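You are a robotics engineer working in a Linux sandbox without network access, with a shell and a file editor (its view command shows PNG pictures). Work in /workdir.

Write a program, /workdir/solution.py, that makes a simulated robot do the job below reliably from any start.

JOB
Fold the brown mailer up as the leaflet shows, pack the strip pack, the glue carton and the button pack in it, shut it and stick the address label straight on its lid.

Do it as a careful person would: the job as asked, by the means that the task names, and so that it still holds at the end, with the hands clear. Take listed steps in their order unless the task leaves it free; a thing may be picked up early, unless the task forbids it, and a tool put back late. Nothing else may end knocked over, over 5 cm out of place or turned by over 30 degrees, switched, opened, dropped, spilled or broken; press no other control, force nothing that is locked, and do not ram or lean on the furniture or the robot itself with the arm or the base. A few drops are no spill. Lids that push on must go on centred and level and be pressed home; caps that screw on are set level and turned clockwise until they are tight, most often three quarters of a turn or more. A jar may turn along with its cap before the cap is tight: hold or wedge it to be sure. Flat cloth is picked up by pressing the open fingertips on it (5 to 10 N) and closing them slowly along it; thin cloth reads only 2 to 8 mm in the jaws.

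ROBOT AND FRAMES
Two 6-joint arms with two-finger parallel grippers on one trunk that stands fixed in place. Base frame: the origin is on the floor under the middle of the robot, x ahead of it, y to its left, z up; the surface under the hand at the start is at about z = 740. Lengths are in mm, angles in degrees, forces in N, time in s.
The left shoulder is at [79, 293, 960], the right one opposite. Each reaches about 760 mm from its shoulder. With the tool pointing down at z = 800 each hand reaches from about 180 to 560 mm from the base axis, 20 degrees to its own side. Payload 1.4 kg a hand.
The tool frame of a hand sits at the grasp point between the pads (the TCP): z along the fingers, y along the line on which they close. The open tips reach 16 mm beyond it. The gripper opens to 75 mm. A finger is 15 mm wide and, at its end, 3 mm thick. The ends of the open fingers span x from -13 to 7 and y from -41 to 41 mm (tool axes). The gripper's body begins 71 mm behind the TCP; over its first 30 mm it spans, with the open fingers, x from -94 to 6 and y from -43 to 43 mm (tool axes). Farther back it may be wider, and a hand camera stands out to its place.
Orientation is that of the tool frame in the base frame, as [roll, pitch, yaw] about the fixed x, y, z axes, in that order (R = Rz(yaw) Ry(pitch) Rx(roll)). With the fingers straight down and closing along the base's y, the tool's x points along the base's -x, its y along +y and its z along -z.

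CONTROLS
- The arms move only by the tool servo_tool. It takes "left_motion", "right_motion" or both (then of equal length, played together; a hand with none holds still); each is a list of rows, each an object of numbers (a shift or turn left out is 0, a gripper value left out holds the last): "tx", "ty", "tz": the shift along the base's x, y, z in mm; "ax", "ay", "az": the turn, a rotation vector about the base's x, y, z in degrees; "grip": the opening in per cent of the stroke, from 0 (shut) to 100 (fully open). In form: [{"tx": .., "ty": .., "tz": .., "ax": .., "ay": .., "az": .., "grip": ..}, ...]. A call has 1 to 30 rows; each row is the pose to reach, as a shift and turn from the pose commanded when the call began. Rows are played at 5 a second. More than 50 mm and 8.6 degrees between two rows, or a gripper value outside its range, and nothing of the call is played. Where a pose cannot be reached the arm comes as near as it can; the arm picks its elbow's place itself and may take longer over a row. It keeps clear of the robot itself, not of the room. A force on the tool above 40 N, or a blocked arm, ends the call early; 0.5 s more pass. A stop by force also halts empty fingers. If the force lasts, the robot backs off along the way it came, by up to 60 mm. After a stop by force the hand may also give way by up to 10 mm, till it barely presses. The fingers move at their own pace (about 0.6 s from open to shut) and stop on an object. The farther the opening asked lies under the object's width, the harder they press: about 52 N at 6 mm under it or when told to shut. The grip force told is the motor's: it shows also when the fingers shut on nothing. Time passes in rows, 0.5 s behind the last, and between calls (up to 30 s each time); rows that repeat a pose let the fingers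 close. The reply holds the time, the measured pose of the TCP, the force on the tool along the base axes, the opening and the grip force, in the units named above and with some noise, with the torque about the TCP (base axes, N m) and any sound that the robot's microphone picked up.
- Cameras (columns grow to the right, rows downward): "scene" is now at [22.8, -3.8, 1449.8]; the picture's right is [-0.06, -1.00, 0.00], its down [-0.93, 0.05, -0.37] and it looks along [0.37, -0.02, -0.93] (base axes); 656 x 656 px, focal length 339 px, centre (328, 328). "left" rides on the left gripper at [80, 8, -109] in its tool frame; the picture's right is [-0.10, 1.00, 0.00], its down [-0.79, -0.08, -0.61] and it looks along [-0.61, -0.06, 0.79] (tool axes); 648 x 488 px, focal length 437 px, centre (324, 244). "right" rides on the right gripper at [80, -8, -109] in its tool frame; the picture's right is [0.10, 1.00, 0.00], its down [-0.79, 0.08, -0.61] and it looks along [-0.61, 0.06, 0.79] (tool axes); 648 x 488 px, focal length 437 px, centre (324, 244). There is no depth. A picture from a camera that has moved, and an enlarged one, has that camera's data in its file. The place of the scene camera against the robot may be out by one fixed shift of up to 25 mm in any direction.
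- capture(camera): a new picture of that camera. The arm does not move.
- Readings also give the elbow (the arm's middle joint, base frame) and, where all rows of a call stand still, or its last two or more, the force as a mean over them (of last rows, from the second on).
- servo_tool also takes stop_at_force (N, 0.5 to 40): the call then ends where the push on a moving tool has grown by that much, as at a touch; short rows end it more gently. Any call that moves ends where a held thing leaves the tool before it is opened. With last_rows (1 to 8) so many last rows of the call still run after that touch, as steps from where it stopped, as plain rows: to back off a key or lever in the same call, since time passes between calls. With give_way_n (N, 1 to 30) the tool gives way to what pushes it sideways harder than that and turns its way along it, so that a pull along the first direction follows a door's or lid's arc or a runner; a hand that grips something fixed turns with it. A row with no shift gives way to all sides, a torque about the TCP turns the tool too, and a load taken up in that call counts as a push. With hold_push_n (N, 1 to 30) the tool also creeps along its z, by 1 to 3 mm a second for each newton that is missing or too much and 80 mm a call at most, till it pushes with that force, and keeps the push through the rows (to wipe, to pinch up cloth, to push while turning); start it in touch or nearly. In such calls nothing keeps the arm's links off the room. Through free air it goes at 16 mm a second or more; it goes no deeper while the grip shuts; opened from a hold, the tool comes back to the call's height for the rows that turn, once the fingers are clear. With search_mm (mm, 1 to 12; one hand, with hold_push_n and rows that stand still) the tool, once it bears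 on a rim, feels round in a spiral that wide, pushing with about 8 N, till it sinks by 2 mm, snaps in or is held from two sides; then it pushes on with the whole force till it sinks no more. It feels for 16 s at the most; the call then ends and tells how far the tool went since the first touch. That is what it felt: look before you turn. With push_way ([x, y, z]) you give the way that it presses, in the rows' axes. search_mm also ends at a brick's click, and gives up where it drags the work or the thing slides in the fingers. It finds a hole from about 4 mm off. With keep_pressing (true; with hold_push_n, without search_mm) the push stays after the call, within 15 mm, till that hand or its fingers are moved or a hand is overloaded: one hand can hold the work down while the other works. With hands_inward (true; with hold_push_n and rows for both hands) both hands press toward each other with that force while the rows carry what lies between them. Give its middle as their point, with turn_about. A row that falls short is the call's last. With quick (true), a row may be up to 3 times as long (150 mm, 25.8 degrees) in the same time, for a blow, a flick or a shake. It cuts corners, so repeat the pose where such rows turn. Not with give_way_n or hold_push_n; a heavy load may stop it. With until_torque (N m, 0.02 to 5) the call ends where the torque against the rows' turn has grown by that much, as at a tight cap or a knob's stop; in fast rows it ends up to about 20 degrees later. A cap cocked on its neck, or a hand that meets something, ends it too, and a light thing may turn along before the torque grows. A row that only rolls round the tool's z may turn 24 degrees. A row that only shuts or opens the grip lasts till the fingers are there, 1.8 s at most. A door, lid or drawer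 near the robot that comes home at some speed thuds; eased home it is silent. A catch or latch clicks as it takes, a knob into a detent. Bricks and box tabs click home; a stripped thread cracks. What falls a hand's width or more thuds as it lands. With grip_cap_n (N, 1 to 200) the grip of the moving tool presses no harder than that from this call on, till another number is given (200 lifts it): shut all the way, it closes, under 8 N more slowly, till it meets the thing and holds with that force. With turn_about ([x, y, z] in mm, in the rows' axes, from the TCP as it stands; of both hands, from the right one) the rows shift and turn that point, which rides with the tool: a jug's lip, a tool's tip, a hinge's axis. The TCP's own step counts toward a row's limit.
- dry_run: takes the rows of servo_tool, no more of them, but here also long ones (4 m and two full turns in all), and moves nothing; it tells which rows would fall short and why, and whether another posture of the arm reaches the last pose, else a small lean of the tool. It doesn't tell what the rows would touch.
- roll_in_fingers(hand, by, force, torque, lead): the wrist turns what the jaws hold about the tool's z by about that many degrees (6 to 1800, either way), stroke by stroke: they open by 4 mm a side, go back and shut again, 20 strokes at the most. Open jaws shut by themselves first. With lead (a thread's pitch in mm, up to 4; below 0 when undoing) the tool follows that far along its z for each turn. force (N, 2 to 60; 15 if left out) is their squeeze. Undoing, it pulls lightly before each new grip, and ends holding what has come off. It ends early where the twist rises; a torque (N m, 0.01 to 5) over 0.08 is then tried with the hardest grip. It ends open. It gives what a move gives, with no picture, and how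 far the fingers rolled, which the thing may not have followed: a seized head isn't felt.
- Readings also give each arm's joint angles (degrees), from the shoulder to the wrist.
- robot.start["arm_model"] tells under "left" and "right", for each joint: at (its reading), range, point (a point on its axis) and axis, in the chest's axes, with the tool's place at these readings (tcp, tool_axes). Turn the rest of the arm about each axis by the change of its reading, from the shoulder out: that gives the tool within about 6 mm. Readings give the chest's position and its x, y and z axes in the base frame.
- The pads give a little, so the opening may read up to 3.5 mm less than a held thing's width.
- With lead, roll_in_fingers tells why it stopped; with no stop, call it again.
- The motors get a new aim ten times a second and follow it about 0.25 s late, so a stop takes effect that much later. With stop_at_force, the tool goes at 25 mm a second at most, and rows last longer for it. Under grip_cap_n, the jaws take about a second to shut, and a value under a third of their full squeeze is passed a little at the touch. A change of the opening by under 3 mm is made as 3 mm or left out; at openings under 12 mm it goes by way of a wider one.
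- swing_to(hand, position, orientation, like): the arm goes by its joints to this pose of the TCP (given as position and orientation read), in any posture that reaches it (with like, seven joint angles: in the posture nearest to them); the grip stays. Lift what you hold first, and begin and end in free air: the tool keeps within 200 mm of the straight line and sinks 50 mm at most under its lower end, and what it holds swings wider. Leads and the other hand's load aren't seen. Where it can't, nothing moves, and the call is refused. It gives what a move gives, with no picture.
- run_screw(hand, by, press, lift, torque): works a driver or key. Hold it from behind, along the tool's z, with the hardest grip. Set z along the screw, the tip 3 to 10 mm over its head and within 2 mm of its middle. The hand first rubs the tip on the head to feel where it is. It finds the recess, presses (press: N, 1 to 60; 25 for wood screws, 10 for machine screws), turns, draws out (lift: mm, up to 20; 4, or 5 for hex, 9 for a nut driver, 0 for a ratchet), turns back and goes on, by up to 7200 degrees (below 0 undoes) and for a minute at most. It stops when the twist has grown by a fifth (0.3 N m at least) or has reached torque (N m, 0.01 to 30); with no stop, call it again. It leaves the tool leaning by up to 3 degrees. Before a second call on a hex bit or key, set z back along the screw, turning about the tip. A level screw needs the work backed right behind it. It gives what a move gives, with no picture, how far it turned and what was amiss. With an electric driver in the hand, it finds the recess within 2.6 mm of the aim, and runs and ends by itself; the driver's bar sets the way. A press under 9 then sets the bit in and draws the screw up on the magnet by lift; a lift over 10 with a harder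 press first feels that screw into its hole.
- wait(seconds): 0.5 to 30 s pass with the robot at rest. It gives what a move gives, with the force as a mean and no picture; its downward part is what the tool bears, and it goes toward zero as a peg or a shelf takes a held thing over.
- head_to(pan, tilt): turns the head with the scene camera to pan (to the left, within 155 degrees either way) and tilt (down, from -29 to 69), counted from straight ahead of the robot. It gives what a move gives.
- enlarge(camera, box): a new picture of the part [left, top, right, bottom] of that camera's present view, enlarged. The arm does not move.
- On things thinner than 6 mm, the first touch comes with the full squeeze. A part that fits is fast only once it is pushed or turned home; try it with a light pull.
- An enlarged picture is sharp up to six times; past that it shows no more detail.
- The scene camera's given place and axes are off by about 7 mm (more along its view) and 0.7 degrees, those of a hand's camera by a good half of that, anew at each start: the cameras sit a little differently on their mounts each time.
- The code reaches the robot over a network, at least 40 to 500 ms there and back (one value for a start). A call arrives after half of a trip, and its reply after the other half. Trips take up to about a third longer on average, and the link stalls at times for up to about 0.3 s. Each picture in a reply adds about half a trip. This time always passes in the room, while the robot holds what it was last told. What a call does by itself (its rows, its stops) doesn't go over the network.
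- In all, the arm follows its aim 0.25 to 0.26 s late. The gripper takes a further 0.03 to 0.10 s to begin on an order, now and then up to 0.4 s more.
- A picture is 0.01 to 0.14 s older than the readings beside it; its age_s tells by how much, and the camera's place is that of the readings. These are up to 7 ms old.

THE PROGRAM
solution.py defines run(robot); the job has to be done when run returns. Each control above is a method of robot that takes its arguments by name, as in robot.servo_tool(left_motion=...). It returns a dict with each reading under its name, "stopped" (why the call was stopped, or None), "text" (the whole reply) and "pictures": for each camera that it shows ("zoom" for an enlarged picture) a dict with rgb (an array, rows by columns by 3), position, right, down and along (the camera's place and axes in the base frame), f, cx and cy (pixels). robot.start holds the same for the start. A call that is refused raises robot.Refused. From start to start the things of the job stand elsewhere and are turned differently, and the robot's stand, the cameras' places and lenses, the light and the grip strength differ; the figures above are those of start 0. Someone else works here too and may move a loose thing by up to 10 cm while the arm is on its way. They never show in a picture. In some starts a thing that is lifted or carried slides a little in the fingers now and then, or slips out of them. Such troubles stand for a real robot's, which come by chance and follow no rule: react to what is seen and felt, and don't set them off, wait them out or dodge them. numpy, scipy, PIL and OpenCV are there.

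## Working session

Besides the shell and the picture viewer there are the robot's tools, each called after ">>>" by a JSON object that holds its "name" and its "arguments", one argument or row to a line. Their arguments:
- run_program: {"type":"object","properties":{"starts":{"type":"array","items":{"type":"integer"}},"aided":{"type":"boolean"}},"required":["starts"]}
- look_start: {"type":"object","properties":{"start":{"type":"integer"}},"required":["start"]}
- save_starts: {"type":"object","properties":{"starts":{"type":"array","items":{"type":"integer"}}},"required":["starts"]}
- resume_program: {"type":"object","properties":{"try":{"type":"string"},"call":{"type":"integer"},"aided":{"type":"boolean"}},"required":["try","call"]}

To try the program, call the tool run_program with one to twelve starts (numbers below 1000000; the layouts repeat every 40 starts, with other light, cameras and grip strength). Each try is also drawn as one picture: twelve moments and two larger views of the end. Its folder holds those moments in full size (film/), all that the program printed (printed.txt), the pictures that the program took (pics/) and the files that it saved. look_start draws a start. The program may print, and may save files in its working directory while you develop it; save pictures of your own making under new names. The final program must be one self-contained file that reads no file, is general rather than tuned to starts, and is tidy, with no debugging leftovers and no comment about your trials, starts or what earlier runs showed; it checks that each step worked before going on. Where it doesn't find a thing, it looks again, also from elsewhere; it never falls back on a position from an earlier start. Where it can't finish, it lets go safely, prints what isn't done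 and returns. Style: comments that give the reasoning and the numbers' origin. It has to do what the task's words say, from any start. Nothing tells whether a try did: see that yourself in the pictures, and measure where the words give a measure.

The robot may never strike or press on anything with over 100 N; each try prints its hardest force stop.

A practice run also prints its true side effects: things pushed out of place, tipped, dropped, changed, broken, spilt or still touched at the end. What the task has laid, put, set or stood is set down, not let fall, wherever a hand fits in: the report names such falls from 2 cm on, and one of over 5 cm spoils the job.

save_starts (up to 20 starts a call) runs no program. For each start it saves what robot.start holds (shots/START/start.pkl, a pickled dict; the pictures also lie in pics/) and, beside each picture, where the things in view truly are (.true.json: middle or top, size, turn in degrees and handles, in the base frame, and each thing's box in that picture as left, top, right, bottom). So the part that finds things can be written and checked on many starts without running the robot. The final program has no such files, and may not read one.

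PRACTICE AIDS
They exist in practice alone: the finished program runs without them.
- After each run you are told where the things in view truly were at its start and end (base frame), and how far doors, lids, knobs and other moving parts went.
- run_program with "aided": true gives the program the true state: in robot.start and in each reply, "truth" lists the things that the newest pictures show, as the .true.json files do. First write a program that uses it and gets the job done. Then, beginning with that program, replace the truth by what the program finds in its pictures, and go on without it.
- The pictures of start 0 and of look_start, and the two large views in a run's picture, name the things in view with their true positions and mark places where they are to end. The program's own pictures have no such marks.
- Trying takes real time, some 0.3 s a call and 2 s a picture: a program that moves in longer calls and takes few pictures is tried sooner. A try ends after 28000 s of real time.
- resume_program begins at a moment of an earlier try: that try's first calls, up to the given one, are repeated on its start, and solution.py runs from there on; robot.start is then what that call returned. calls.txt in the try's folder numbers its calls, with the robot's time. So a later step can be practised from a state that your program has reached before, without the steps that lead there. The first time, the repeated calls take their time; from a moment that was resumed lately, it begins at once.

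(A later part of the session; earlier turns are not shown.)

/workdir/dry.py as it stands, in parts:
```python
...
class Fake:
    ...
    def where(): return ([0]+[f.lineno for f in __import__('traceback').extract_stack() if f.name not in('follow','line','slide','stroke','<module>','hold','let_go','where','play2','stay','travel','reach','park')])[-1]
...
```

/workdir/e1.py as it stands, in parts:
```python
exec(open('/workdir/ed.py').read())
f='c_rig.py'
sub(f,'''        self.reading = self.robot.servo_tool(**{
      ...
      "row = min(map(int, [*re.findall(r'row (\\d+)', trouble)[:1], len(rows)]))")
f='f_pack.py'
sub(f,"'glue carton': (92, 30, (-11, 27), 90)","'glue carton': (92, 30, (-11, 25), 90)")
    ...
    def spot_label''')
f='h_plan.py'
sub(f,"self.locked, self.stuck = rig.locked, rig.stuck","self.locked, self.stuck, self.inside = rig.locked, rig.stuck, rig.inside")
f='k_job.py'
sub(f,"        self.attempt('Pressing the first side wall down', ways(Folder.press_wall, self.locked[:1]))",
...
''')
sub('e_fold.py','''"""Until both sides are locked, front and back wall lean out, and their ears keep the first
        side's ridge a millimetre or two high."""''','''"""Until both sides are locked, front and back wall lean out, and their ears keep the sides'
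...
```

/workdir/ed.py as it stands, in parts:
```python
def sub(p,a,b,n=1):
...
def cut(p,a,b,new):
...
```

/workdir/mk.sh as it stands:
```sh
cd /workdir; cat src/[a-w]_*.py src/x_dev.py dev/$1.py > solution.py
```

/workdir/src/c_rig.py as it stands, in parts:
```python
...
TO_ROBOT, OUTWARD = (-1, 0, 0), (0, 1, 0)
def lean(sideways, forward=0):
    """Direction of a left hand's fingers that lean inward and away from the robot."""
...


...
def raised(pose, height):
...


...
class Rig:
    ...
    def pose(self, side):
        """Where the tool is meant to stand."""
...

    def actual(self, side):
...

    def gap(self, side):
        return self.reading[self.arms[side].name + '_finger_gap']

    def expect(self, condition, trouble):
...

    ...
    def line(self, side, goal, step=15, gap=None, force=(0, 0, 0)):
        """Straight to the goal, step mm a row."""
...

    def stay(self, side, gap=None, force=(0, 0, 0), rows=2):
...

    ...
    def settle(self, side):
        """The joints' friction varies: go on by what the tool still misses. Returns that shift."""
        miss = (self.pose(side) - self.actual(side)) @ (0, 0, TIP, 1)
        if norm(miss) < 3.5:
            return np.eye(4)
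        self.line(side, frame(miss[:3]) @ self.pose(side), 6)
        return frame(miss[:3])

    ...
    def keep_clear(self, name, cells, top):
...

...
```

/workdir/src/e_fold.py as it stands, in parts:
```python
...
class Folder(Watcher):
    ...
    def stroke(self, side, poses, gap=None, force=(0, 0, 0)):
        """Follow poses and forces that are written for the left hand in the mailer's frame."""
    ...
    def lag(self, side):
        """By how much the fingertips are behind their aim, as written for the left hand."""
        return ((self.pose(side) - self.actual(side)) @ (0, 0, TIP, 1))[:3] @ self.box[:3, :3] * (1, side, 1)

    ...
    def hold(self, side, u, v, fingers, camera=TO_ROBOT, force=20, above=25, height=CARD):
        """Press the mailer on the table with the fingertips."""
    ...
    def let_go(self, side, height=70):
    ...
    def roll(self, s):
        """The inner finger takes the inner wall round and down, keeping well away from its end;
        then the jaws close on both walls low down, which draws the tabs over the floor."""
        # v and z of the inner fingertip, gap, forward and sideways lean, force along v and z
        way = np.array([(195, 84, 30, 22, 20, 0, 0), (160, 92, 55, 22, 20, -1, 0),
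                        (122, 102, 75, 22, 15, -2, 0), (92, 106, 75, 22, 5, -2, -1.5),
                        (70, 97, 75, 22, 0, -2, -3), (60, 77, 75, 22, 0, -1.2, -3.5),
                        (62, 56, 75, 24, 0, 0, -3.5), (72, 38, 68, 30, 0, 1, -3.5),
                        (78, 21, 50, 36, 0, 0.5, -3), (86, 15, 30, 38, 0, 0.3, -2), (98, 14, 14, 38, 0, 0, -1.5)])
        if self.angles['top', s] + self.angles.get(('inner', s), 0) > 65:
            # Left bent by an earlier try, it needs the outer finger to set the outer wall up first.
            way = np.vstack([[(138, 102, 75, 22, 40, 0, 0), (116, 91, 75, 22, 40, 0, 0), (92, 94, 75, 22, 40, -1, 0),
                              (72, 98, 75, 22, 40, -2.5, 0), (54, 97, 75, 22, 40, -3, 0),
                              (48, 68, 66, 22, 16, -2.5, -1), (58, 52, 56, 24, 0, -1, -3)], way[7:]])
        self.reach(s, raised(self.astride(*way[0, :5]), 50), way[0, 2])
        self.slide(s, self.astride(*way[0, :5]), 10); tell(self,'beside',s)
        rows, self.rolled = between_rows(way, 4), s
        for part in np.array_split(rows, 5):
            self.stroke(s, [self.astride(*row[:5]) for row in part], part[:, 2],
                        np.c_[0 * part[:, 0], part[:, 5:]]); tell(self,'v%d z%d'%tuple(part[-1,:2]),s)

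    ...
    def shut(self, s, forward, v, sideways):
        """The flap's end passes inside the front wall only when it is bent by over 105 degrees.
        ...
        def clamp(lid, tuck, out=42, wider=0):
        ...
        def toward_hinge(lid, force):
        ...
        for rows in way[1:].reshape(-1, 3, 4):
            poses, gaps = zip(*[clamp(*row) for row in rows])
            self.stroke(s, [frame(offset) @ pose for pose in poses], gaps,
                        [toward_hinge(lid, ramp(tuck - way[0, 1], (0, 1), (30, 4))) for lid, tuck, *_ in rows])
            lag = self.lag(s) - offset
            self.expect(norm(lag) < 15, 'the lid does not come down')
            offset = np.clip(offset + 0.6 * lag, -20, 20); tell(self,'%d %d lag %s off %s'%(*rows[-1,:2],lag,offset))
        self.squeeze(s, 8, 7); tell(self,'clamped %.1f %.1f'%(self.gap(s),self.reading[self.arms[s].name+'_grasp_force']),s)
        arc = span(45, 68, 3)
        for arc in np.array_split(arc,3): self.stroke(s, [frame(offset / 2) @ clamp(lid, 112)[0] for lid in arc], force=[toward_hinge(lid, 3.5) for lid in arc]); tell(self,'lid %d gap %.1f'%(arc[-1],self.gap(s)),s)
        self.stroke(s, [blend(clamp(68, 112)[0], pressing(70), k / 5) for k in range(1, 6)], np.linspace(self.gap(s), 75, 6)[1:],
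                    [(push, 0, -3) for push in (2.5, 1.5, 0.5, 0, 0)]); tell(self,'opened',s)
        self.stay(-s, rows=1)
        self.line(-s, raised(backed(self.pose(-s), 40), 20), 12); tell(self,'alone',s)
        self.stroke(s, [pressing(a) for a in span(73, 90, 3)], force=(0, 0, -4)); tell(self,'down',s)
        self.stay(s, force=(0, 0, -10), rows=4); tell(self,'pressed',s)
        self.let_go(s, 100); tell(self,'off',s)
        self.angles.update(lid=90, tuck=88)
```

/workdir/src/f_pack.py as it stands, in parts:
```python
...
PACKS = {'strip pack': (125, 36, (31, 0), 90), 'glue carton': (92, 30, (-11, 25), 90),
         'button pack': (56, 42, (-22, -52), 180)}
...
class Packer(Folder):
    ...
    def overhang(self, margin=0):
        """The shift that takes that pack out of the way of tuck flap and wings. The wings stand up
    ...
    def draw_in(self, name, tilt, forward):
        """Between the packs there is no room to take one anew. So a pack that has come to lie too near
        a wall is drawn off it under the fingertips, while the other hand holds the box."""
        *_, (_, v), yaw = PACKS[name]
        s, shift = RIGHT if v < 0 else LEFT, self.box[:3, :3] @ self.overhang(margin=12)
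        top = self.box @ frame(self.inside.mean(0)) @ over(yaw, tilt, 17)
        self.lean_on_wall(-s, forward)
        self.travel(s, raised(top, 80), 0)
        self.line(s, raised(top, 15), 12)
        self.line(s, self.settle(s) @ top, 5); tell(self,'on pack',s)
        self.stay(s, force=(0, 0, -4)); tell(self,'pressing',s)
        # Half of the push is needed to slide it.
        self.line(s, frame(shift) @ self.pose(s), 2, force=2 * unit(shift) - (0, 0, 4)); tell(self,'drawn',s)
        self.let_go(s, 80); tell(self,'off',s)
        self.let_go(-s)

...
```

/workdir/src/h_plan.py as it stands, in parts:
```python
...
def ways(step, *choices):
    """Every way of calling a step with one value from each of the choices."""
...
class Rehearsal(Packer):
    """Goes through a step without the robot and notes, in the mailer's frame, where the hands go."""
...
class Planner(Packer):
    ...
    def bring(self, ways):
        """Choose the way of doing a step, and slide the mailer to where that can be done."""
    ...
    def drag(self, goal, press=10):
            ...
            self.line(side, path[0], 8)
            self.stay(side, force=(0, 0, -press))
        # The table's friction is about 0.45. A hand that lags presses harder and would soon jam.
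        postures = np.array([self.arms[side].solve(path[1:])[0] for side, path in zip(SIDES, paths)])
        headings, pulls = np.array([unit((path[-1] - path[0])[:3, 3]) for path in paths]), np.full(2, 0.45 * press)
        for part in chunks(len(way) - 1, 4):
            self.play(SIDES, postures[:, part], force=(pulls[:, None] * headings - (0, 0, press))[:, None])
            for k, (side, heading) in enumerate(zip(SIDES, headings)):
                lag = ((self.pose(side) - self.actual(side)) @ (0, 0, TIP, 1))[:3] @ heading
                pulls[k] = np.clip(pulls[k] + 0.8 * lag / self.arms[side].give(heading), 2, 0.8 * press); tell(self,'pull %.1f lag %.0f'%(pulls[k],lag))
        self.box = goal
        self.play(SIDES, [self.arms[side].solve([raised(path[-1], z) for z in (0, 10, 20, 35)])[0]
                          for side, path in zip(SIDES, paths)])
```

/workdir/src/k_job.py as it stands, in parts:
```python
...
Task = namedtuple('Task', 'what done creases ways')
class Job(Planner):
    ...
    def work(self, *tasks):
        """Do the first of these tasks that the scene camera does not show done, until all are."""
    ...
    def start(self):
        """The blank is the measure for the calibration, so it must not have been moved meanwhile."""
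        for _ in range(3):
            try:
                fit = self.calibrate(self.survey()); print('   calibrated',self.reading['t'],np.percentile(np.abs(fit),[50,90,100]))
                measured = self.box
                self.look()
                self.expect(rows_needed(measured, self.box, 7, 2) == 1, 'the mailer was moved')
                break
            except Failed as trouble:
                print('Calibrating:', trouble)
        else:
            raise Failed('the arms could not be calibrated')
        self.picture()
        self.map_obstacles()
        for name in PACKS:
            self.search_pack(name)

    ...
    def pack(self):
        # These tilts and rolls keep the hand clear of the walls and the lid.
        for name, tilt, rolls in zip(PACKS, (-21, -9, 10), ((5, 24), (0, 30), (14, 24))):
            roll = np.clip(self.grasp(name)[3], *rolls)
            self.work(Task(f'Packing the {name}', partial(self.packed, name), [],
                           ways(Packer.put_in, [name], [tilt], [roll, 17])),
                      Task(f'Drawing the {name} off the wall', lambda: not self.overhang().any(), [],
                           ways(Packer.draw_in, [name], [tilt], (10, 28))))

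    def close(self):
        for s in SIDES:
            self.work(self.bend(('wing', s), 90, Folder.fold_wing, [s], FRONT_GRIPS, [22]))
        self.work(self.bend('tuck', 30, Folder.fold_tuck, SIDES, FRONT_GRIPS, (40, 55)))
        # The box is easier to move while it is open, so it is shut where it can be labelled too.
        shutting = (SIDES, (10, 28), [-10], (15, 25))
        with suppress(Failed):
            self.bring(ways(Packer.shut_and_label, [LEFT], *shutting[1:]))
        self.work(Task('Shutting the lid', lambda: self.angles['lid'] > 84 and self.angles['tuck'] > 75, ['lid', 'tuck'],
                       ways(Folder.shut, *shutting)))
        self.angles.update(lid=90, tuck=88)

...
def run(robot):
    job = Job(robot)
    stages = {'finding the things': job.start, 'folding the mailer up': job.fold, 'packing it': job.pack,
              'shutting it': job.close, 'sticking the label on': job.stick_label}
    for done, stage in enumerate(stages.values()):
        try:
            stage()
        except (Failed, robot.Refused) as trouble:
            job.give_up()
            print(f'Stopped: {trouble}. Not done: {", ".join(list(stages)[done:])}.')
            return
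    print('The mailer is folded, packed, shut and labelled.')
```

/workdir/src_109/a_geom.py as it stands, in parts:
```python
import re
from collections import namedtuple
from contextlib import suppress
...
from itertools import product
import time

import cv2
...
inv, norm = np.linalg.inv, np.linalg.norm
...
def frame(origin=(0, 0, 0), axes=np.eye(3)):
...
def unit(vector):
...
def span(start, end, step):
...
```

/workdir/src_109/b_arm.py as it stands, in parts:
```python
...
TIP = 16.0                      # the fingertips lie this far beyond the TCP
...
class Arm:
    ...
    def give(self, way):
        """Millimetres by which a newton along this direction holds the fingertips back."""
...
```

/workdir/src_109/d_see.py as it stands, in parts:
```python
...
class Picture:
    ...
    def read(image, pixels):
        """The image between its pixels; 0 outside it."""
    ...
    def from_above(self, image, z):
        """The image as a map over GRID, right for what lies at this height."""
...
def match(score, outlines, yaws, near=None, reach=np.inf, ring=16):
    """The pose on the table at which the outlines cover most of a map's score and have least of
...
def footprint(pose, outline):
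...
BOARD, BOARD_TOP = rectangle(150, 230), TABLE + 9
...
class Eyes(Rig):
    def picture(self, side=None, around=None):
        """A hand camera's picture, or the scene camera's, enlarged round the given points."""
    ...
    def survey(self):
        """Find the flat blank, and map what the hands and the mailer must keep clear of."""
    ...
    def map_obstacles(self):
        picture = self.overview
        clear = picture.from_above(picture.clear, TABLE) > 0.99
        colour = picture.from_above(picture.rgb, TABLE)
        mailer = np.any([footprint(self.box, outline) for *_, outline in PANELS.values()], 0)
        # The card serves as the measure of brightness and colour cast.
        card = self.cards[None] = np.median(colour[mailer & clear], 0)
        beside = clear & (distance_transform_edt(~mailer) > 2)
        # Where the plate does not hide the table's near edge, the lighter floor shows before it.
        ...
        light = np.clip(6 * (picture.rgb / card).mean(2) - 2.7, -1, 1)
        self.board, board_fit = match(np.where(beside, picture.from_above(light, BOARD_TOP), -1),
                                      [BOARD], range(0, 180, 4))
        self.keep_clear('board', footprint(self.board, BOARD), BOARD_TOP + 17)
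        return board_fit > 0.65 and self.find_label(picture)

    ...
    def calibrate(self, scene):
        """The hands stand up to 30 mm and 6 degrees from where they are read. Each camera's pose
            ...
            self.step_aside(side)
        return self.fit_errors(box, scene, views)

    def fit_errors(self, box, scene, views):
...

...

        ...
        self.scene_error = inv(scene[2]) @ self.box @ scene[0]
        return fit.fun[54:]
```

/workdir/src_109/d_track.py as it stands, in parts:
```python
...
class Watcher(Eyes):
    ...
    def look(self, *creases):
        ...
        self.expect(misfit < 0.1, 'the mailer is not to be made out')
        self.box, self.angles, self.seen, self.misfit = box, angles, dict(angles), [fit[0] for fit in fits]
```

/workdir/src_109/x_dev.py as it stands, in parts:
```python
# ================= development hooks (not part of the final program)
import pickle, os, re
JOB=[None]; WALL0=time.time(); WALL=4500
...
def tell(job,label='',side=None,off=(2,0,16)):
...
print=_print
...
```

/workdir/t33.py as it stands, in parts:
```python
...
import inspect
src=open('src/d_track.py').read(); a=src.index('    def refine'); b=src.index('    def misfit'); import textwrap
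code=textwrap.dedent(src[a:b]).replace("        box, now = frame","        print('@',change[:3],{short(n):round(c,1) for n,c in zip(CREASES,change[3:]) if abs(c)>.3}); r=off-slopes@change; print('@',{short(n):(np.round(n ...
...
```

```bash
cd /workdir && for s in 45 57 71; do echo "--- $s"; grep "Drawing\|packed\|on pack\|pressing\|drawn\| off \|!!\|carton (\|pack (" runs/110_start$s/tell.txt | grep -v "^== .*Packing" | cut -c1-150; done
```

```text
--- 45
  !! 137.3 right hand out of reach, approached as far as the arm can: row 20 (row 20: the arm would meet the robot's body; short by 12.0 mm and 6.0 de
    glue carton ([401.0, 442.0, 757.0], [92.0, 30.0, 17.0], 14.0, 0, [749.0, 766.0])
251 off [-0.5 -0.9 -3.2]
   packed glue carton [-24.2   6.1  -2.3  89.8] False
    glue carton ([343.0, 52.0, 751.0], [92.0, 30.0, 17.0], -93.0, 0, [743.0, 760.0])
== 291.0 Drawing the glue carton off the wall ('glue carton', -9, 10) (-17, 22)
306 on pack [-2.3  1.3  1.9] F26 box[351.   11.2   9.    0. ]
307 pressing [-2.3  1.5  1. ] F25
310 drawn [-3.5 16.2  1.1] F25
312 off [ 5.6  3.8 -2.8] F25
   packed glue carton [-24.6   6.   -3.3  88.9] False
    glue carton ([336.0, 53.0, 751.0], [92.0, 30.0, 17.0], -81.0, 0, [743.0, 760.0])
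== 321.0 Drawing the glue carton off the wall ('glue carton', -9, 28) (18,)
340 on pack [-2.5  1.1  2.8] F25
341 pressing [-2.7  1.4  2.2] F25
343 drawn [-3.8 16.   1.8] F26
346 off [ 5.7  3.4 -2.4] F27
   packed glue carton [-24.1   6.5  -4.1  88. ] False
    glue carton ([337.0, 53.0, 751.0], [92.0, 30.0, 17.0], -81.0, 0, [743.0, 760.0])
== 354.8 Drawing the glue carton off the wall ('glue carton', -9, 10) (18,)
374 on pack [-2.   1.6  1.3] F25 box[351.6  14.    8.7   0. ]
375 pressing [-2.2  1.9  1. ] F25
378 drawn [-3.3 15.1  0.4] F26
381 off [ 6.1  4.  -2.2] F25
   packed glue carton [-23.9   6.6  -4.6  87.6] False
    glue carton ([337.0, 54.0, 751.0], [92.0, 30.0, 17.0], -81.0, 0, [743.0, 760.0])
== 389.5 Drawing the glue carton off the wall ('glue carton', -9, 28) (18,)
408 on pack [-0.8  1.1  3. ] F24
409 pressing [-1.4  2.   2. ] F25
411 drawn [-1.5 15.8  1.8] F25
414 off [ 4.8  3.1 -2.4] F26
   packed glue carton [-23.6   7.   -5.3  86.9] False
    glue carton ([338.0, 55.0, 751.0], [92.0, 30.0, 17.0], -81.0, 0, [743.0, 760.0])
FAILED Failed('Drawing the glue carton off the wall did not work') [2522, 2310, 459]
--- 57
    glue carton ([621.0, 377.0, 757.0], [92.0, 30.0, 17.0], -2.0, 0, [749.0, 766.0])
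206 off [-0.9 -0.1 -3.4]
   packed glue carton [-28.3   3.9   0.2  92.9] False
    glue carton ([405.0, 53.0, 751.0], [92.0, 30.0, 17.0], -106.0, 0, [743.0, 760.0])
  !! 241.6 stopped in row 3 (right hand): the force on the tool passed its limit at 40 N (the readings are from after the
== 255.3 Drawing the glue carton off the wall ('glue carton', -9, 10) (-8, 46)
270 on pack [-2.7 -0.2  1.4] F28 box[399.2   6.6  -5.6   0. ]
271 pressing [-6.3  1.  -5.4] F28
274 drawn [-1.9  1.2 -4.5] F27
277 off [ 1.   2.7 -5.2] F26
  !! 296.8 heard: thud
    glue carton ([342.0, 370.0, 748.0], [92.0, 30.0, 17.0], -129.0, 0, [740.0, 757.0])
359 off [ 1.3  0.2 -4.7]
   packed glue carton [-27.8   2.2   1.6  93.6] False
    glue carton ([392.0, 56.0, 751.0], [92.0, 30.0, 17.0], 84.0, 0, [743.0, 760.0])
== 364.7 Drawing the glue carton off the wall ('glue carton', -9, 10) (26,)
384 on pack [-1.9 -1.3 -0. ] F27 box[400.8   9.8  -5.6   0. ]
386 pressing [-2.6 -0.8 -1.4] F27
388 drawn [-3.   9.6 -1. ] F27
391 off [ 5.2  3.7 -2.2] F27
   packed glue carton [-28.    2.   -8.3  83.7] False
    glue carton ([392.0, 49.0, 751.0], [92.0, 30.0, 17.0], 84.0, 0, [743.0, 760.0])
   grasp button pack [620.  307.7 749. ] 180.0 0 25
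    button pack ([619.0, 302.0, 757.0], [56.0, 42.0, 16.0], -2.0, 0, [749.0, 765.0])
452 off [-0.3  1.8 -6.9]
   packed button pack [-51.4   5.7 -84.3 -40.9] False
    button pack ([373.0, -51.0, 751.0], [56.0, 42.0, 16.0], -7.0, 0, [743.0, 759.0])
== 456.3 Drawing the button pack off the wall ('button pack', 10, 10) (26,)
475 on pack [-0.2 -1.9  1.5] F25
476 pressing [-0.8 -1.6  1.1] F25
478 drawn [-2.5 -6.8  0.9] F23
481 off [ 2.1 -3.8 -2.8] F22
   packed button pack [-50.6   6.5 -80.6 -37.1] False
    button pack ([374.0, -47.0, 751.0], [56.0, 42.0, 16.0], -7.0, 0, [743.0, 759.0])
--- 71
  !! 119.7 right hand out of reach, approached as far as the arm can: row 27 (row 27: the arm would meet the robot's body; short by 10.0 mm and 6.0 de
  !! 139.7 right hand out of reach, approached as far as the arm can: row 12 (row 12: the arm can't take that pose from this posture; short by 6.0 mm 
    glue carton ([491.0, 440.0, 757.0], [92.0, 30.0, 17.0], 125.0, 0, [749.0, 766.0])
270 off [ 2.5 -0.2  0.1]
   packed glue carton [-24.8   5.6  -7.6  84.5] False
    glue carton ([307.0, 61.0, 751.0], [92.0, 30.0, 17.0], 89.0, 0, [743.0, 760.0])
== 312.6 Drawing the glue carton off the wall ('glue carton', -9, 10) (-29, 20)
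328 on pack [-3.4  3.4  1. ] F24
330 pressing [-3.4  3.3  0.7] F24
332 drawn [-4.6 13.9  0.2] F26
335 off [ 5.4  2.  -0.8] F25
   packed glue carton [-24.3   5.7  -8.3  83.7] False
    glue carton ([327.0, 46.0, 751.0], [92.0, 30.0, 17.0], 97.0, 0, [743.0, 760.0])
   grasp button pack [552.  487.9 749. ] 2.246556306530832e-16 -6 20
    button pack ([553.0, 484.0, 757.0], [56.0, 42.0, 16.0], 125.0, 0, [749.0, 765.0])
437 off [ 2.7  0.6 -6. ]
   packed button pack [-42.9  13.3 -85.6 -43.3] False
    button pack ([396.0, -47.0, 751.0], [56.0, 42.0, 16.0], -147.0, 0, [743.0, 759.0])
  !! 499.8 stopped in row 4 (left hand): the force on the tool passed its limit at 40 N (the readings are from after the 
== 544.0 Drawing the button pack off the wall ('button pack', 10, 10) (-42, 10)
561 on pack [-0.6 -1.3  1.3] F23 box[369.3  33.4 -29.1   0. ]
562 pressing [ 0.1 -1.3  0.9] F22
564 drawn [-0.7 -6.2  1.1] F23
567 off [ 1.9  0.7 -6.5] F23
   packed button pack [-38.2  19.5 -79.6 -35.2] False
    button pack ([334.0, -13.0, 751.0], [56.0, 42.0, 16.0], 154.0, 0, [743.0, 759.0])
```

```bash
cd /workdir && awk '/^206 off/{f=1} f{print} /^359 off/{exit}' runs/110_start57/tell.txt | cut -c1-170; cat runs/110_start57/printed.txt; ls runs/110_start57/pics | grep png | tail -32 | tr '\n' ' '
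```

```text
206 off [-0.9 -0.1 -3.4]
   214 [407.  10. -17.]   
   packed glue carton [-28.3   3.9   0.2  92.9] False
    glue carton ([405.0, 53.0, 751.0], [92.0, 30.0, 17.0], -106.0, 0, [743.0, 760.0])
   spots [ -30.    60.     2.8    5.   -30.  -220.     2.8    5. ] 28
240 pull 6.0 lag 12 
240 pull 7.6 lag 30 
  !! 241.6 stopped in row 3 (right hand): the force on the tool passed its limit at 40 N (the readings are from after the
243 pull 6.4 lag 3  box[403.6   4.8 -13.1   0. ]
243 pull 8.0 lag 24 
244 pull 6.7 lag 2  box[397.2   4.   -5.9   0. ]
244 pull 8.0 lag 15 
   255 [403.   9.  -5.]   
   leg [386.8  10.    6.6] [402.5   8.9  -5.1]
== 255.3 Drawing the glue carton off the wall ('glue carton', -9, 10) (-8, 46)
270 on pack [-2.7 -0.2  1.4] F28 box[399.2   6.6  -5.6   0. ]
271 pressing [-6.3  1.  -5.4] F28
274 drawn [-1.9  1.2 -4.5] F27
277 off [ 1.   2.7 -5.2] F26
   286 [404.  12.  -5.]   
== 285.9 Packing the glue carton ('glue carton', -9, 17) (26,)
  !! 296.8 heard: thud
   grasp glue carton [344.2 374.9 740. ] 180.0 0 20
    glue carton ([342.0, 370.0, 748.0], [92.0, 30.0, 17.0], -129.0, 0, [740.0, 757.0])
332 room 16 16 
334 over pack [-3.7 -2.6 -3. ]
337 at pack [-4.3 -2.8 -1. ]
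341 gripped 29.2 [-4.7 -1.9 -1.2]
343 lifted 29.2 36N [-0.4  0.7 -1.4]
349 above 29.2 [-2.9  0.4  0.5]
352 low 29.2 [-0.8 -0.2 -0.8]
355 down 29.2 [-2.3 -0.3  1.5]
359 off [ 1.3  0.2 -4.7]
ALL DONE
cpu 126 mem 244
063_right.png 067_right.png 070_right.png 074_right.png 077_right.png 081_right.png 084_right.png 087_zoom.png 088_scene.png 091_scene.png 094_scene.png 097_scene.png 098_zoom.png 102_left.png 125_zoom.png 126_zoom.png 144_zoom.png 162_zoom.png 163_zoom.png 167_left.png 170_scene.png 173_left.png 194_zoom.png 195_zoom.png 212_zoom.png 213_zoom.png 214_zoom.png 218_left.png 238_zoom.png 239_zoom.png 257_zoom.png 258_zoom.png 
```

```bash
cd /workdir && python3 -c "
import cv2,numpy as np
o=[]
for n in ('144_zoom','162_zoom','167_left'):
    im=cv2.imread('runs/110_start57/pics/%s.png'%n); k=460/max(im.shape); im=cv2.resize(im,None,fx=k,fy=k,interpolation=cv2.INTER_AREA); z=np.zeros((460,460,3),'u1'); z[:im.shape[0],:im.shape[1]]=im; o.append(z)
cv2.imwrite('v/m.png',np.hstack(o))"
```

```text
(no output)
```

View /workdir/v/m.png

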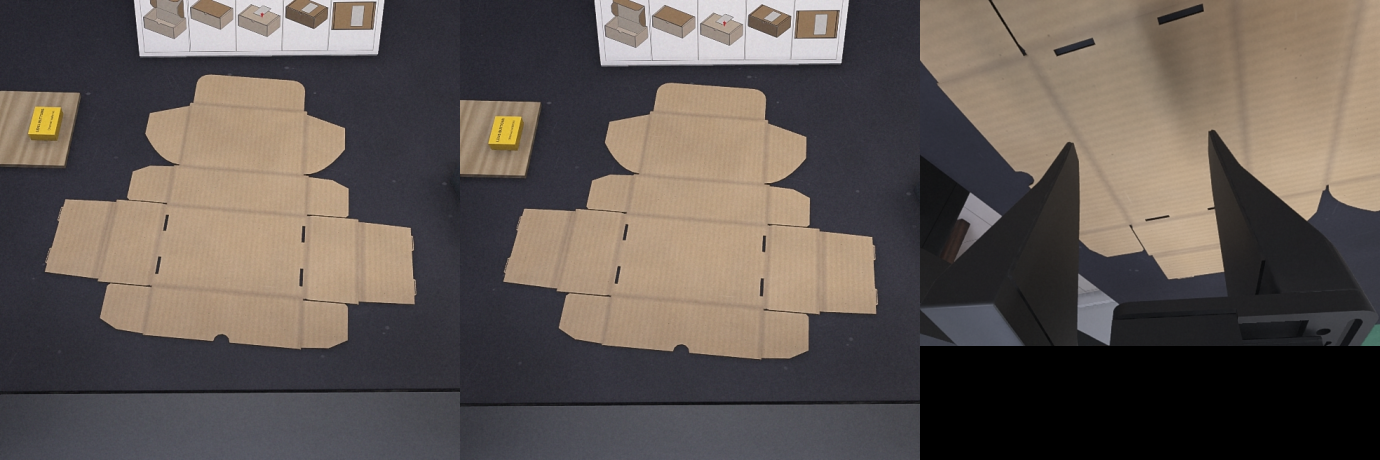

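```bash
cd /workdir && cat > e2.py <<'E'
exec(open('/workdir/ed.py').read())
f='f_pack.py'
cut(f,"        self.stay(s, force=(0, 0, -4)); tell(self,'pressing',s)","        self.let_go(s, 80)",'''        self.stay(s, force=(0, 0, -3)); tell(self,'pressing',s)
        # The friction is high and the arm soft: the pull grows by what makes up for the lag.
        goal, way, pull = frame(shift) @ self.pose(s), unit(shift), 2
        for _ in range(4):
            self.line(s, goal, 3, force=pull * way - (0, 0, 3)); tell(self,'drawn %.1f give %.1f'%(pull,self.arms[s].give(way)),s)
            pull = np.clip(pull + self.trailing(s) @ way / self.arms[s].give(way), 0, 7)
        self.line(s, raised(goal, 12), 4)
''')
sub('c_rig.py','''    def gap(self, side):''','''    def trailing(self, side):
        """By how much the fingertips are behind their aim."""
        return ((self.pose(side) - self.actual(side)) @ (0, 0, TIP, 1))[:3]

    def gap(self, side):''')
sub('c_rig.py','''        miss = (self.pose(side) - self.actual(side)) @ (0, 0, TIP, 1)
        if norm(miss) < 3.5:
            return np.eye(4)
        self.line(side, frame(miss[:3]) @ self.pose(side), 6)
        return frame(miss[:3])''','''        miss = self.trailing(side)
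        if norm(miss) < 3.5:
            return np.eye(4)
        self.line(side, frame(miss) @ self.pose(side), 6)
        return frame(miss)''')
sub('e_fold.py','''"""By how much the fingertips are behind their aim, as written for the left hand."""
        return ((self.pose(side) - self.actual(side)) @ (0, 0, TIP, 1))[:3] @ self.box''','''"""How the fingertips trail, as written for the left hand in the mailer's frame."""
        return self.trailing(side) @ self.box''')
sub('h_plan.py',"lag = ((self.pose(side) - self.actual(side)) @ (0, 0, TIP, 1))[:3] @ heading","lag = self.trailing(side) @ heading")
E
python3 e2.py && cat > dev/n1.py <<'E'
def trial(robot):
    job=Job(robot); job.start()
    job.lean_on_wall=lambda s,f: job.hold(s,0,140,lean(30,16),TO_ROBOT,20,above=60)
    Rehearsal.lean_on_wall=lambda self,s,f: self.hold(s,0,140,lean(30,16),TO_ROBOT,20,above=60)
    PACKS['glue carton']=(92,30,(-11,44),90); PACKS['button pack']=(56,42,(-22,-70),180)
    job.bring(ways(Packer.put_in,['glue carton'],[-9],[17])); job.bring=lambda w: w[0]; job.why=0
    for name,tilt in (('glue carton',-9),('button pack',10)):
        job.work(Task(f'Packing the {name}', partial(job.packed, name), [], ways(Packer.put_in, [name], [tilt], [17])),
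                 Task(f'Drawing the {name} off the wall', lambda: not job.overhang().any(), [], ways(Packer.draw_in, [name], [tilt], (10, 28))))
    print('ALL DONE')
TRIES=3
E
sh mk.sh n1
```

```text
(no output)
```

>>> {"name": "run_program", "arguments": {
  "starts": [45,57],
  "aided": true
}}

```text
start 45: the program ran to its end; ended at 473 s after 223 calls; force stops 0; side effects: none; picture: runs/111_start45/film.png
truly, at the start (base frame, mm): brown mailer middle [323.0, 39.0, 741.0], turned -89.0 degrees; strip pack middle [383.0, 515.0, 757.0], turned 14.0 degrees; brown mailer inside top [327.0, 39.0, 743.0], turned -89.0 degrees; glue carton middle [401.0, 442.0, 757.0], turned 14.0 degrees; button pack middle [419.0, 369.0, 757.0], turned 14.0 degrees; brown mailer front wall middle [220.0, 37.0, 741.0], turned to 0.0 degrees (shut 90.0, open 0.0); brown mailer right front ear middle [224.0, -98.0, 741.0], turned to -0.0 degrees (shut 90.0, open 0.0); brown mailer right outer wall middle [326.0, -106.0, 741.0], turned to 0.0 degrees (shut 90.0, open 0.0); brown mailer back wall middle [426.0, 42.0, 741.0], turned to -0.0 degrees (shut 90.0, open 0.0); brown mailer right wall top middle [327.0, -145.0, 741.0], turned to 0.0 degrees (shut 90.0, open 0.0); brown mailer left front ear middle [218.0, 172.0, 741.0], turned to -0.0 degrees (shut 90.0, open 0.0); brown mailer left outer wall middle [319.0, 184.0, 741.0], turned to 0.0 degrees (shut 90.0, open 0.0); brown mailer right back ear middle [427.0, -93.0, 741.0], turned to 0.0 degrees (shut 90.0, open 0.0); brown mailer right inner wall middle [328.0, -185.0, 741.0], turned to 0.0 degrees (shut 90.0, open 0.0); brown mailer left wall top middle [318.0, 224.0, 741.0], turned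 to 0.0 degrees (shut 90.0, open 0.0); brown mailer left back ear middle [421.0, 177.0, 741.0], turned to 0.0 degrees (shut 90.0, open 0.0)
truly, at the end (base frame, mm): brown mailer middle [354.0, 6.0, 741.0], turned -94.0 degrees; strip pack middle [384.0, 515.0, 757.0], turned 14.0 degrees; brown mailer inside top [358.0, 5.0, 743.0], turned -94.0 degrees; glue carton middle [346.0, 36.0, 751.0], turned -94.0 degrees; button pack middle [329.0, -54.0, 751.0], turned -4.0 degrees; address label middle [377.0, -363.0, 815.0], turned -83.0 degrees; label feeder middle [410.0, -359.0, 777.0], turned -83.0 degrees; order picking board middle [402.0, 442.0, 744.0], turned 14.0 degrees; brown mailer left inner wall middle [368.0, 229.0, 742.0], turned to 0.0 degrees (shut 90.0, open 0.0); brown mailer right inner wall middle [340.0, -218.0, 742.0], turned to -0.0 degrees (shut 90.0, open 0.0); brown mailer left wall top middle [366.0, 190.0, 742.0], turned to 0.6 degrees (shut 90.0, open 0.0); brown mailer right wall top middle [342.0, -179.0, 742.0], turned to 0.4 degrees (shut 90.0, open 0.0); brown mailer left outer wall middle [363.0, 150.0, 741.0], turned to -0.0 degrees (shut 90.0, open 0.0); brown mailer left front ear middle [261.0, 147.0, 742.0], turned to 0.1 degrees (shut 90.0, open 0.0); brown mailer right outer wall middle [345.0, -139.0, 741.0], turned to -0.0 degrees (shut 90.0, open 0.0); brown mailer right back ear middle [447.0, -136.0, 742.0], turned to 0.0 degrees (shut 90.0, open 0.0)
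truly, parts that move: brown mailer front wall turns from 90 (shut) to 0 (open) degrees: 0 at the start, 0 to 0.1 on the way, 0.1 at the end; brown mailer right front ear turns from 90 (shut) to 0 (open) degrees: -0 at the start, -0 to -0 on the way, 0 at the end; brown mailer right outer wall turns from 90 (shut) to 0 (open) degrees: 0 at the start, 0 to 0.1 on the way, -0 at the end; brown mailer back wall turns from 90 (shut) to 0 (open) degrees: -0 at the start, -0 to -0 on the way, 0 at the end; brown mailer right wall top turns from 90 (shut) to 0 (open) degrees: 0 at the start, 0 to 0.5 on the way, 0.4 at the end; brown mailer left front ear turns from 90 (shut) to 0 (open) degrees: -0 at the start, -0 to 0.1 on the way, 0.1 at the end; brown mailer left outer wall turns from 90 (shut) to 0 (open) degrees: 0 at the start, -0.1 to 0.1 on the way, -0 at the end; brown mailer right back ear turns from 90 (shut) to 0 (open) degrees: 0 at the start, 0 to 0 on the way, 0 at the end
ALL DONE
cpu 115 mem 234

start 57: the program ran to its end; ended at 370 s after 169 calls; force stops 0; side effects: none; picture: runs/111_start57/film.png
truly, at the start (base frame, mm): brown mailer middle [402.0, 5.0, 741.0], turned -108.0 degrees; strip pack middle [624.0, 452.0, 757.0], turned -2.0 degrees; brown mailer inside top [406.0, 4.0, 743.0], turned -108.0 degrees; glue carton middle [621.0, 377.0, 757.0], turned -2.0 degrees; button pack middle [619.0, 302.0, 757.0], turned -2.0 degrees; address label middle [447.0, -414.0, 815.0], turned -74.0 degrees; brown mailer right front ear middle [264.0, -92.0, 741.0], turned to -0.0 degrees (shut 90.0, open 0.0); brown mailer front wall middle [304.0, 37.0, 741.0], turned to 0.0 degrees (shut 90.0, open 0.0); brown mailer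 right outer wall middle [357.0, -133.0, 741.0], turned to 0.0 degrees (shut 90.0, open 0.0); brown mailer right wall top middle [345.0, -171.0, 741.0], turned to 0.0 degrees (shut 90.0, open 0.0); brown mailer right inner wall middle [333.0, -208.0, 741.0], turned to 0.0 degrees (shut 90.0, open 0.0); brown mailer right back ear middle [457.0, -155.0, 741.0], turned to 0.0 degrees (shut 90.0, open 0.0); brown mailer back wall middle [500.0, -26.0, 741.0], turned to -0.0 degrees (shut 90.0, open 0.0); brown mailer left front ear middle [347.0, 165.0, 741.0], turned to -0.0 degrees (shut 90.0, open 0.0); brown mailer left outer wall middle [446.0, 143.0, 741.0], turned to 0.0 degrees (shut 90.0, open 0.0); brown mailer left wall top middle [459.0, 181.0, 741.0], turned to 0.0 degrees (shut 90.0, open 0.0)
truly, at the end (base frame, mm): brown mailer middle [406.0, 11.0, 741.0], turned -108.0 degrees; strip pack middle [624.0, 452.0, 757.0], turned -2.0 degrees; brown mailer inside top [410.0, 10.0, 743.0], turned -108.0 degrees; glue carton middle [403.0, 41.0, 751.0], turned -106.0 degrees; button pack middle [371.0, -34.0, 751.0], turned -20.0 degrees; address label middle [447.0, -414.0, 815.0], turned -74.0 degrees; label feeder middle [479.0, -405.0, 777.0], turned -74.0 degrees; brown mailer right inner wall middle [338.0, -203.0, 742.0], turned to -0.0 degrees (shut 90.0, open 0.0); brown mailer left front ear middle [351.0, 170.0, 742.0], turned to 0.0 degrees (shut 90.0, open 0.0); brown mailer left inner wall middle [475.0, 224.0, 742.0], turned to 0.1 degrees (shut 90.0, open 0.0); brown mailer right wall top middle [350.0, -165.0, 742.0], turned to 0.6 degrees (shut 90.0, open 0.0); brown mailer left wall top middle [463.0, 187.0, 742.0], turned to 0.3 degrees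 (shut 90.0, open 0.0); brown mailer left outer wall middle [450.0, 149.0, 741.0], turned to -0.0 degrees (shut 90.0, open 0.0); brown mailer right outer wall middle [362.0, -127.0, 741.0], turned to -0.0 degrees (shut 90.0, open 0.0); brown mailer right back ear middle [462.0, -149.0, 742.0], turned to 0.0 degrees (shut 90.0, open 0.0); order picking board middle [621.0, 377.0, 744.0], turned -2.0 degrees
truly, parts that move: brown mailer right front ear turns from 90 (shut) to 0 (open) degrees: -0 at the start, -0 to -0 on the way, 0 at the end; brown mailer front wall turns from 90 (shut) to 0 (open) degrees: 0 at the start, 0 to 0 on the way, 0 at the end; brown mailer right outer wall turns from 90 (shut) to 0 (open) degrees: 0 at the start, -0.1 to 0 on the way, -0 at the end; brown mailer right wall top turns from 90 (shut) to 0 (open) degrees: 0 at the start, 0 to 0.6 on the way, 0.6 at the end; brown mailer right inner wall turns from 90 (shut) to 0 (open) degrees: 0 at the start, 0 to 0 on the way, -0 at the end; brown mailer right back ear turns from 90 (shut) to 0 (open) degrees: 0 at the start, 0 to 0 on the way, 0 at the end; brown mailer back wall turns from 90 (shut) to 0 (open) degrees: -0 at the start, -0 to -0 on the way, 0 at the end; brown mailer left front ear turns from 90 (shut) to 0 (open) degrees: -0 at the start, -0 to -0 on the way, 0 at the end
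ALL DONE
cpu 103 mem 229
```

```bash
cd /workdir && for s in 45 57; do echo "--- $s"; grep "Drawing\|packed\|on pack\|pressing\|drawn\| off \|!!" runs/111_start$s/tell.txt | grep -v "^== .*Packing" | cut -c1-150; done
```

```text
--- 45
  !! 148.9 right hand out of reach, approached as far as the arm can: row 20 (row 20: the arm would meet the robot's body; short by 12.0 mm and 6.0 de
268 off [-0.4  1.5 -3.1]
   packed glue carton [-27.7   2.5   2.6  94.7] False
== 272.6 Drawing the glue carton off the wall ('glue carton', -9, 10) 0
  !! 284.4 right hand out of reach, approached as far as the arm can: row 2 (row 2: the arm would meet the robot's body; short by 8.0 mm and 2.0 degre
294 on pack [-3.1  0.2  1.8] F23 box[351.4  11.   -3.4   0. ]
295 pressing [-3.3  0.4  1.5] F24
297 drawn 2.0 give 7.2 [-2.7 12.9  1.5] F23
298 drawn 3.8 give 7.2 [-1.7  0.   1.6] F22
299 drawn 3.8 give 7.2 [-1.  -4.2  1.8] F23
300 drawn 3.2 give 7.2 [-0.7 -5.   1.9] F24
304 off [-0.5 -0.2 -3.1] F23
   packed glue carton [-25.6   5.6 -16.7  75.7] False
   grasp button pack [419.9 372.2 749. ] 180.0 0 20
    button pack ([419.0, 369.0, 757.0], [56.0, 42.0, 16.0], 14.0, 0, [749.0, 765.0])
360 off [-1.7  2.1 -5.9]
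   packed button pack [-52.4   4.  -91.2 -48.8] False
    button pack ([324.0, -57.0, 751.0], [56.0, 42.0, 16.0], -4.0, 0, [743.0, 759.0])
== 364.8 Drawing the button pack off the wall ('button pack', 10, 10) 0
383 on pack [-1.2 -0.2  2.1] F27
384 pressing [-2.  -0.2  1.1] F27
386 drawn 2.0 give 8.7 [-1.4 -7.5  2. ] F27 box[352.6  10.   -3.4   0. ]
387 drawn 2.9 give 8.7 [-1.7 -5.9  2.2] F27
388 drawn 3.6 give 8.7 [0.8 4.8 2. ] F26
389 drawn 3.0 give 8.7 [ 6.3 17.3  0.4] F26
393 off [-0.3  0.2 -3.1] F26
   packed button pack [-51.8   4.2 -88.1 -46.1] False
    button pack ([325.0, -56.0, 751.0], [56.0, 42.0, 16.0], -4.0, 0, [743.0, 759.0])
== 401.6 Drawing the button pack off the wall ('button pack', 10, 28) 0
419 on pack [-1.8  0.4  2.1] F26 box[353.    8.   -3.6   0. ]
420 pressing [-1.7 -0.4  1.4] F26
422 drawn 2.0 give 8.6 [-2.6 -9.6  1.8] F26
423 drawn 3.1 give 8.6 [ 0.  -1.7  1.9] F27
424 drawn 3.3 give 8.6 [1.3 0.5 2.1] F28
424 drawn 3.2 give 8.6 [1.3 0.5 2.1] F27
428 off [ 3.4 -1.5 -2.1] F27
   packed button pack [-50.9   5.2 -84.9 -42.8] False
    button pack ([327.0, -55.0, 751.0], [56.0, 42.0, 16.0], -4.0, 0, [743.0, 759.0])
== 437.4 Drawing the button pack off the wall ('button pack', 10, 10) 0
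454 on pack [-0.7 -0.8  2.2] F28 box[353.8   6.   -3.6   0. ]
456 pressing [-1.4 -0.6  1.6] F27
457 drawn 2.0 give 8.5 [-2.2 -8.7  1.8] F28
458 drawn 3.0 give 8.5 [-0.7 -2.4  2.1] F27
459 drawn 3.3 give 8.5 [-0.2 -0.   2.2] F27
460 drawn 3.3 give 8.5 [0.3 0.7 2.1] F27
464 off [ 2.2 -1.6 -2.3] F27
   packed button pack [-50.5   5.8 -81.7 -39.2] False
    button pack ([329.0, -54.0, 751.0], [56.0, 42.0, 16.0], -4.0, 0, [743.0, 759.0])
--- 57
227 off [-0.2  0.3 -2.9]
   packed glue carton [-30.6   2.5   1.4  94.3] False
== 235.2 Drawing the glue carton off the wall ('glue carton', -9, 10) 0
258 on pack [-1.6 -0.2  0.1] F26 box[406.2  11.  -17.7   0. ]
259 pressing [-2.1 -0.1 -1.3] F25
261 drawn 2.0 give 6.3 [-0.8  2.6 -0.6] F26
262 drawn 2.4 give 6.3 [-0.8  0.1 -0.6] F26
263 drawn 2.4 give 6.3 [-0.9  0.1 -0.6] F27
264 drawn 2.5 give 6.3 [-0.5 -0.  -0.6] F27
268 off [ 0.2  1.6 -4.5] F25
   packed glue carton [-28.9   3.2 -18.9  73.7] False
   grasp button pack [621.1 307.3 749. ] 180.0 0 25
    button pack ([619.0, 302.0, 757.0], [56.0, 42.0, 16.0], -2.0, 0, [749.0, 765.0])
327 off [ 0.9  0.8 -4.4]
   packed button pack [-55.6   2.  -89.3 -45.1] False
    button pack ([361.0, -46.0, 751.0], [56.0, 42.0, 16.0], -20.0, 0, [743.0, 759.0])
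== 331.1 Drawing the button pack off the wall ('button pack', 10, 10) 0
350 on pack [-0.7  0.7  2.5] F21
351 pressing [-0.7 -0.1  1.4] F21
353 drawn 2.0 give 8.9 [-2.  -3.2  1.6] F22
354 drawn 2.4 give 8.9 [-1.5 -2.1  1.6] F22
355 drawn 2.7 give 8.9 [0.2 1.2 1.9] F23
356 drawn 2.6 give 8.9 [0.6 1.2 1.5] F22
360 off [ 1.9 -0.6 -4.6] F21
   packed button pack [-50.1   7.7 -75.2 -30.8] False
    button pack ([371.0, -34.0, 751.0], [56.0, 42.0, 16.0], -20.0, 0, [743.0, 759.0])
```

```bash
cd /workdir && cat > e3.py <<'E'
exec(open('/workdir/ed.py').read())
sub('a_geom.py','import re\n','''"""Folds the mailer up, packs it, shuts it and labels it.

The hands stand up to 30 mm from where they are read, so both arms are first calibrated on the flat
blank, whose outline is known. After that a model of the mailer (its pose and the angle of every
crease) is fitted to the scene camera's picture after each step, and a step is repeated until the
picture shows it done. Each step is first rehearsed on a model of the arms, and the mailer is slid to
where they can do it. The arms are soft, so they push by being commanded beyond what they touch.
"""
import re
''')
sub('a_geom.py','import time\n','')
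sub('x_dev.py','import pickle, os, re','import pickle, os, re, time')
f='e_fold.py'
sub(f,"        for part in np.array_split(rows, 5):","        # The rest at the end of each call lets the soft arm catch up.\n        for part in np.array_split(rows, 5):")
sub(f,"""        arc = span(45, 68, 3)
        for arc in np.array_split(arc,3): self.stroke(s, [frame(offset / 2) @ clamp(lid, 112)[0] for lid in arc], force=[toward_hinge(lid, 3.5) for lid in arc]);""",
"""        for arc in np.array_split(span(45, 68, 3), 3):
            self.stroke(s, [frame(offset / 2) @ clamp(lid, 112)[0] for lid in arc],
                        force=[toward_hinge(lid, 3.5) for lid in arc]);""")
f='d_see.py'
sub(f,"        return self.fit_errors(box, scene, views)","        self.fit_errors(box, scene, views)")
sub(f,"        return fit.fun[54:]\n","")
sub(f,"""        self.board, board_fit = match(np.where(beside, picture.from_above(light, BOARD_TOP), -1),
                                      [BOARD], range(0, 180, 4))
        self.keep_clear('board', footprint(self.board, BOARD), BOARD_TOP + 17)
        return board_fit > 0.65""","""        board, fit = match(np.where(beside, picture.from_above(light, BOARD_TOP), -1), [BOARD], range(0, 180, 4))
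        self.keep_clear('board', footprint(board, BOARD), BOARD_TOP + 17)
        return fit > 0.65""")
sub('d_track.py',"self.box, self.angles, self.seen, self.misfit = box, angles, dict(angles), [fit[0] for fit in fits]","self.box, self.angles, self.seen = box, angles, dict(angles); self.misfit=[fit[0] for fit in fits]")
f='k_job.py'
sub(f,"fit = self.calibrate(self.survey()); print('   calibrated',self.reading['t'],np.percentile(np.abs(fit),[50,90,100]))","self.calibrate(self.survey()); print('   calibrated',self.reading['t'])")
cut(f,"            self.work(Task(f'Packing the {name}'","    def close",'''            packing = Task(f'Packing the {name}', partial(self.packed, name), [],
                           ways(Packer.put_in, [name], [tilt], [roll, 17]))
            drawing = Task(f'Drawing the {name} off the wall', lambda: not self.overhang().any(), [],
                           ways(Packer.draw_in, [name], [tilt], (10, 28)))
            try:
                self.work(packing, drawing)
            except Failed:
                # A pack that stays a little too far out mostly still lets the lid shut.
                self.expect(packing.done(), f'the {name} could not be put in')

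''')
sub(f,"        except (Failed, robot.Refused) as trouble:\n","        except Exception as trouble:    # whatever it is, the hands must not stay on the work\n")
E
python3 e3.py && cat > fin.py <<'E'
import glob,re
s=''.join(open(f).read() for f in sorted(glob.glob('/workdir/src/[a-w]_*.py')))
out=[]
for l in s.split('\n'):
    l=re.split(r"; (?=tell\(|print\('(?:   |==|label)|told\(|dev_trouble\(|self\.why=|self\.misfit=)",l)[0]
    out.append(l)
open('/workdir/final.py','w').write('\n'.join(out).rstrip()+'\n')
E
python3 fin.py; grep -n "tell\|told\|dev_\|why\|self.misfit\|print\|time\b\|;" final.py | grep -v '^\S*\s*#\|"""' | cut -c1-150; python3 -m pyflakes final.py; python3 -m pycodestyle --max-line-length=120 final.py | head -3; awk 'length>120{print NR": "$0}' final.py; wc final.py
```

```text
215:    push = 0            # how hard it is told to push
789:def footprint(pose, outline):
849:        mailer = np.any([footprint(self.box, outline) for *_, outline in PANELS.values()], 0)
865:        self.keep_clear('board', footprint(board, BOARD), BOARD_TOP + 17)
873:                  & (self.obstacles['board'][0] > 20) & ~footprint(self.box, rectangle(2 * FLOOR_U, 2 * FLOOR_V)))
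883:        self.keep_clear('feeder', footprint(pose @ frame((33, 0, 0)), FEEDER) | footprint(pose, LABEL), FEEDER_TOP)
1698:LABEL_PLACE = flat(1, -20, 0, LID_TOP)      # as the leaflet has it, beside the print on the lid
1711:def unprinted(picture, image, place):
1765:        colour = unprinted(picture, pack_colour(name, picture.rgb / self.cards[picture.camera]), near)
1773:            covered = score[footprint(near, outline)]
1932:        blue = unprinted(picture, picture.rgb[..., 2], self.label) / self.cards[picture.camera][2]
2302:            print('Looking at the mailer:', trouble)
2316:            print(f'{what}: {trouble}')
2343:                print('Calibrating:', trouble)
2421:            print(f'Stopped: {trouble}. Not done: {", ".join(list(stages)[done:])}.')
2423:    print('The mailer is folded, packed, shut and labelled.')
282:         ahead, aside, up = np.einsum('kpi,pij->kpj', [out, np.cross((0, 0, 1), out), 0 * out + (0, 0, 1)], goals[:, :3, :3])
365:         return self.push > 12 and self.effort > 0.6 and bool(re.search(self.name + r' hand(\): the force| out of reach)', trouble))
1016:             cv2.fillConvexPoly(cells, np.round(8 * (corners[:, :2] - GRID[0, 0]) / CELL)[:, ::-1].astype('i4'), 1, shift=3)
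1044:         seen = (behind > -5) & (bent | (behind > 8)) & (self.picture.read(self.picture.clear, self.picture.project(points)) > 0.99)
1053:         return np.sqrt(np.abs(np.einsum('pok,kp->po', self.picture.read(self.grain, pixels), [dx * dx, dx * dy, dy * dy])))
1097:             worth *= np.where(outline[:, None], np.clip(parted + 0.3, 0, 1), reach < 7) * (1 - 0.4 * np.abs(offsets) / reach)
1098:             off, weight = offsets[worth.argmax(1)], length * np.clip(worth.max(1) / 0.3 - 0.5, 0, 1) * (0.4 + 0.6 * outline)
1218:             self.stroke(side, [poses[k] for k in part], np.broadcast_to(gap, len(ways))[part], loads[part, None] * ways[part])
1333:         self.stroke(s, [self.fork(a, how, gap=CARD) for a in arc], force=[(0, 0, -ramp(a, (98, 3), (150, 5))) for a in arc])
1572:         return crease('back', self.angles['back']) @ crease('lid', self.angles.get('lid', 0) if angle is None else angle)
1640:         self.expect(carry(self.actual(s), (0, 0, TIP))[2] > self.box[2, 3] + 60, 'the fingers have missed the side wall')
1682:         self.stroke(s, [blend(clamp(68, 112)[0], pressing(70), k / 5) for k in range(1, 6)], np.linspace(self.gap(s), 75, 6)[1:],
1730:         pixels, across, steep = picture.steps(image, carry(pose, points), normals @ pose[:3, :3].T, int(reach * scale) + 2)
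1738:     return frame(axes=turn((0, 0, yaw)) @ turn((tilt, 0, 0)) @ turn((0, roll, 0))) @ tool((0, 0, 0), (0, 0, -1), (1, 0, 0))
2141:         staying = max(here) + 16 if self.jammed else min(max(here), self.leeway(self.box[None], self.clearance(self.box[None]))[0]) + 8
2153:                 spare = np.minimum(self.spare(notes, places[index], max(best[0], -10)), self.leeway(places[index], clear[index]))
2188:             spare = min(self.spare(notes, self.box[None], -np.inf)[0], self.leeway(self.box[None], self.clearance(self.box[None]))[0] + 6)
2198:         grips = ways(Folder.take_front, SIDES, [*FRONT_GRIPS, (30, 0)]) + ways(Folder.take_wall, free, [(22, -5), (35, -15)])
2245:                 notes = [(side, {side: (inv(place) @ pose, 0, np.array([0, 0, -press]))}, self.angles) for pose in poses]
2249:                                       from_mailer(carry(inv(place), centres[:, radii > 5]), radii[radii > 5], self.angles) - 3], 0)
2251:         apart = np.min([between(*((balls[side, end][0][picks], balls[side, end][1]) for side, picks in zip(SIDES, pairs.T)))
2388:         self.work(Task('Shutting the lid', lambda: self.angles['lid'] > 84 and self.angles['tuck'] > 75, ['lid', 'tuck'],
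  2423  15917 127366 final.py
python3.13: No module named pyflakes
python3.13: No module named pycodestyle
```

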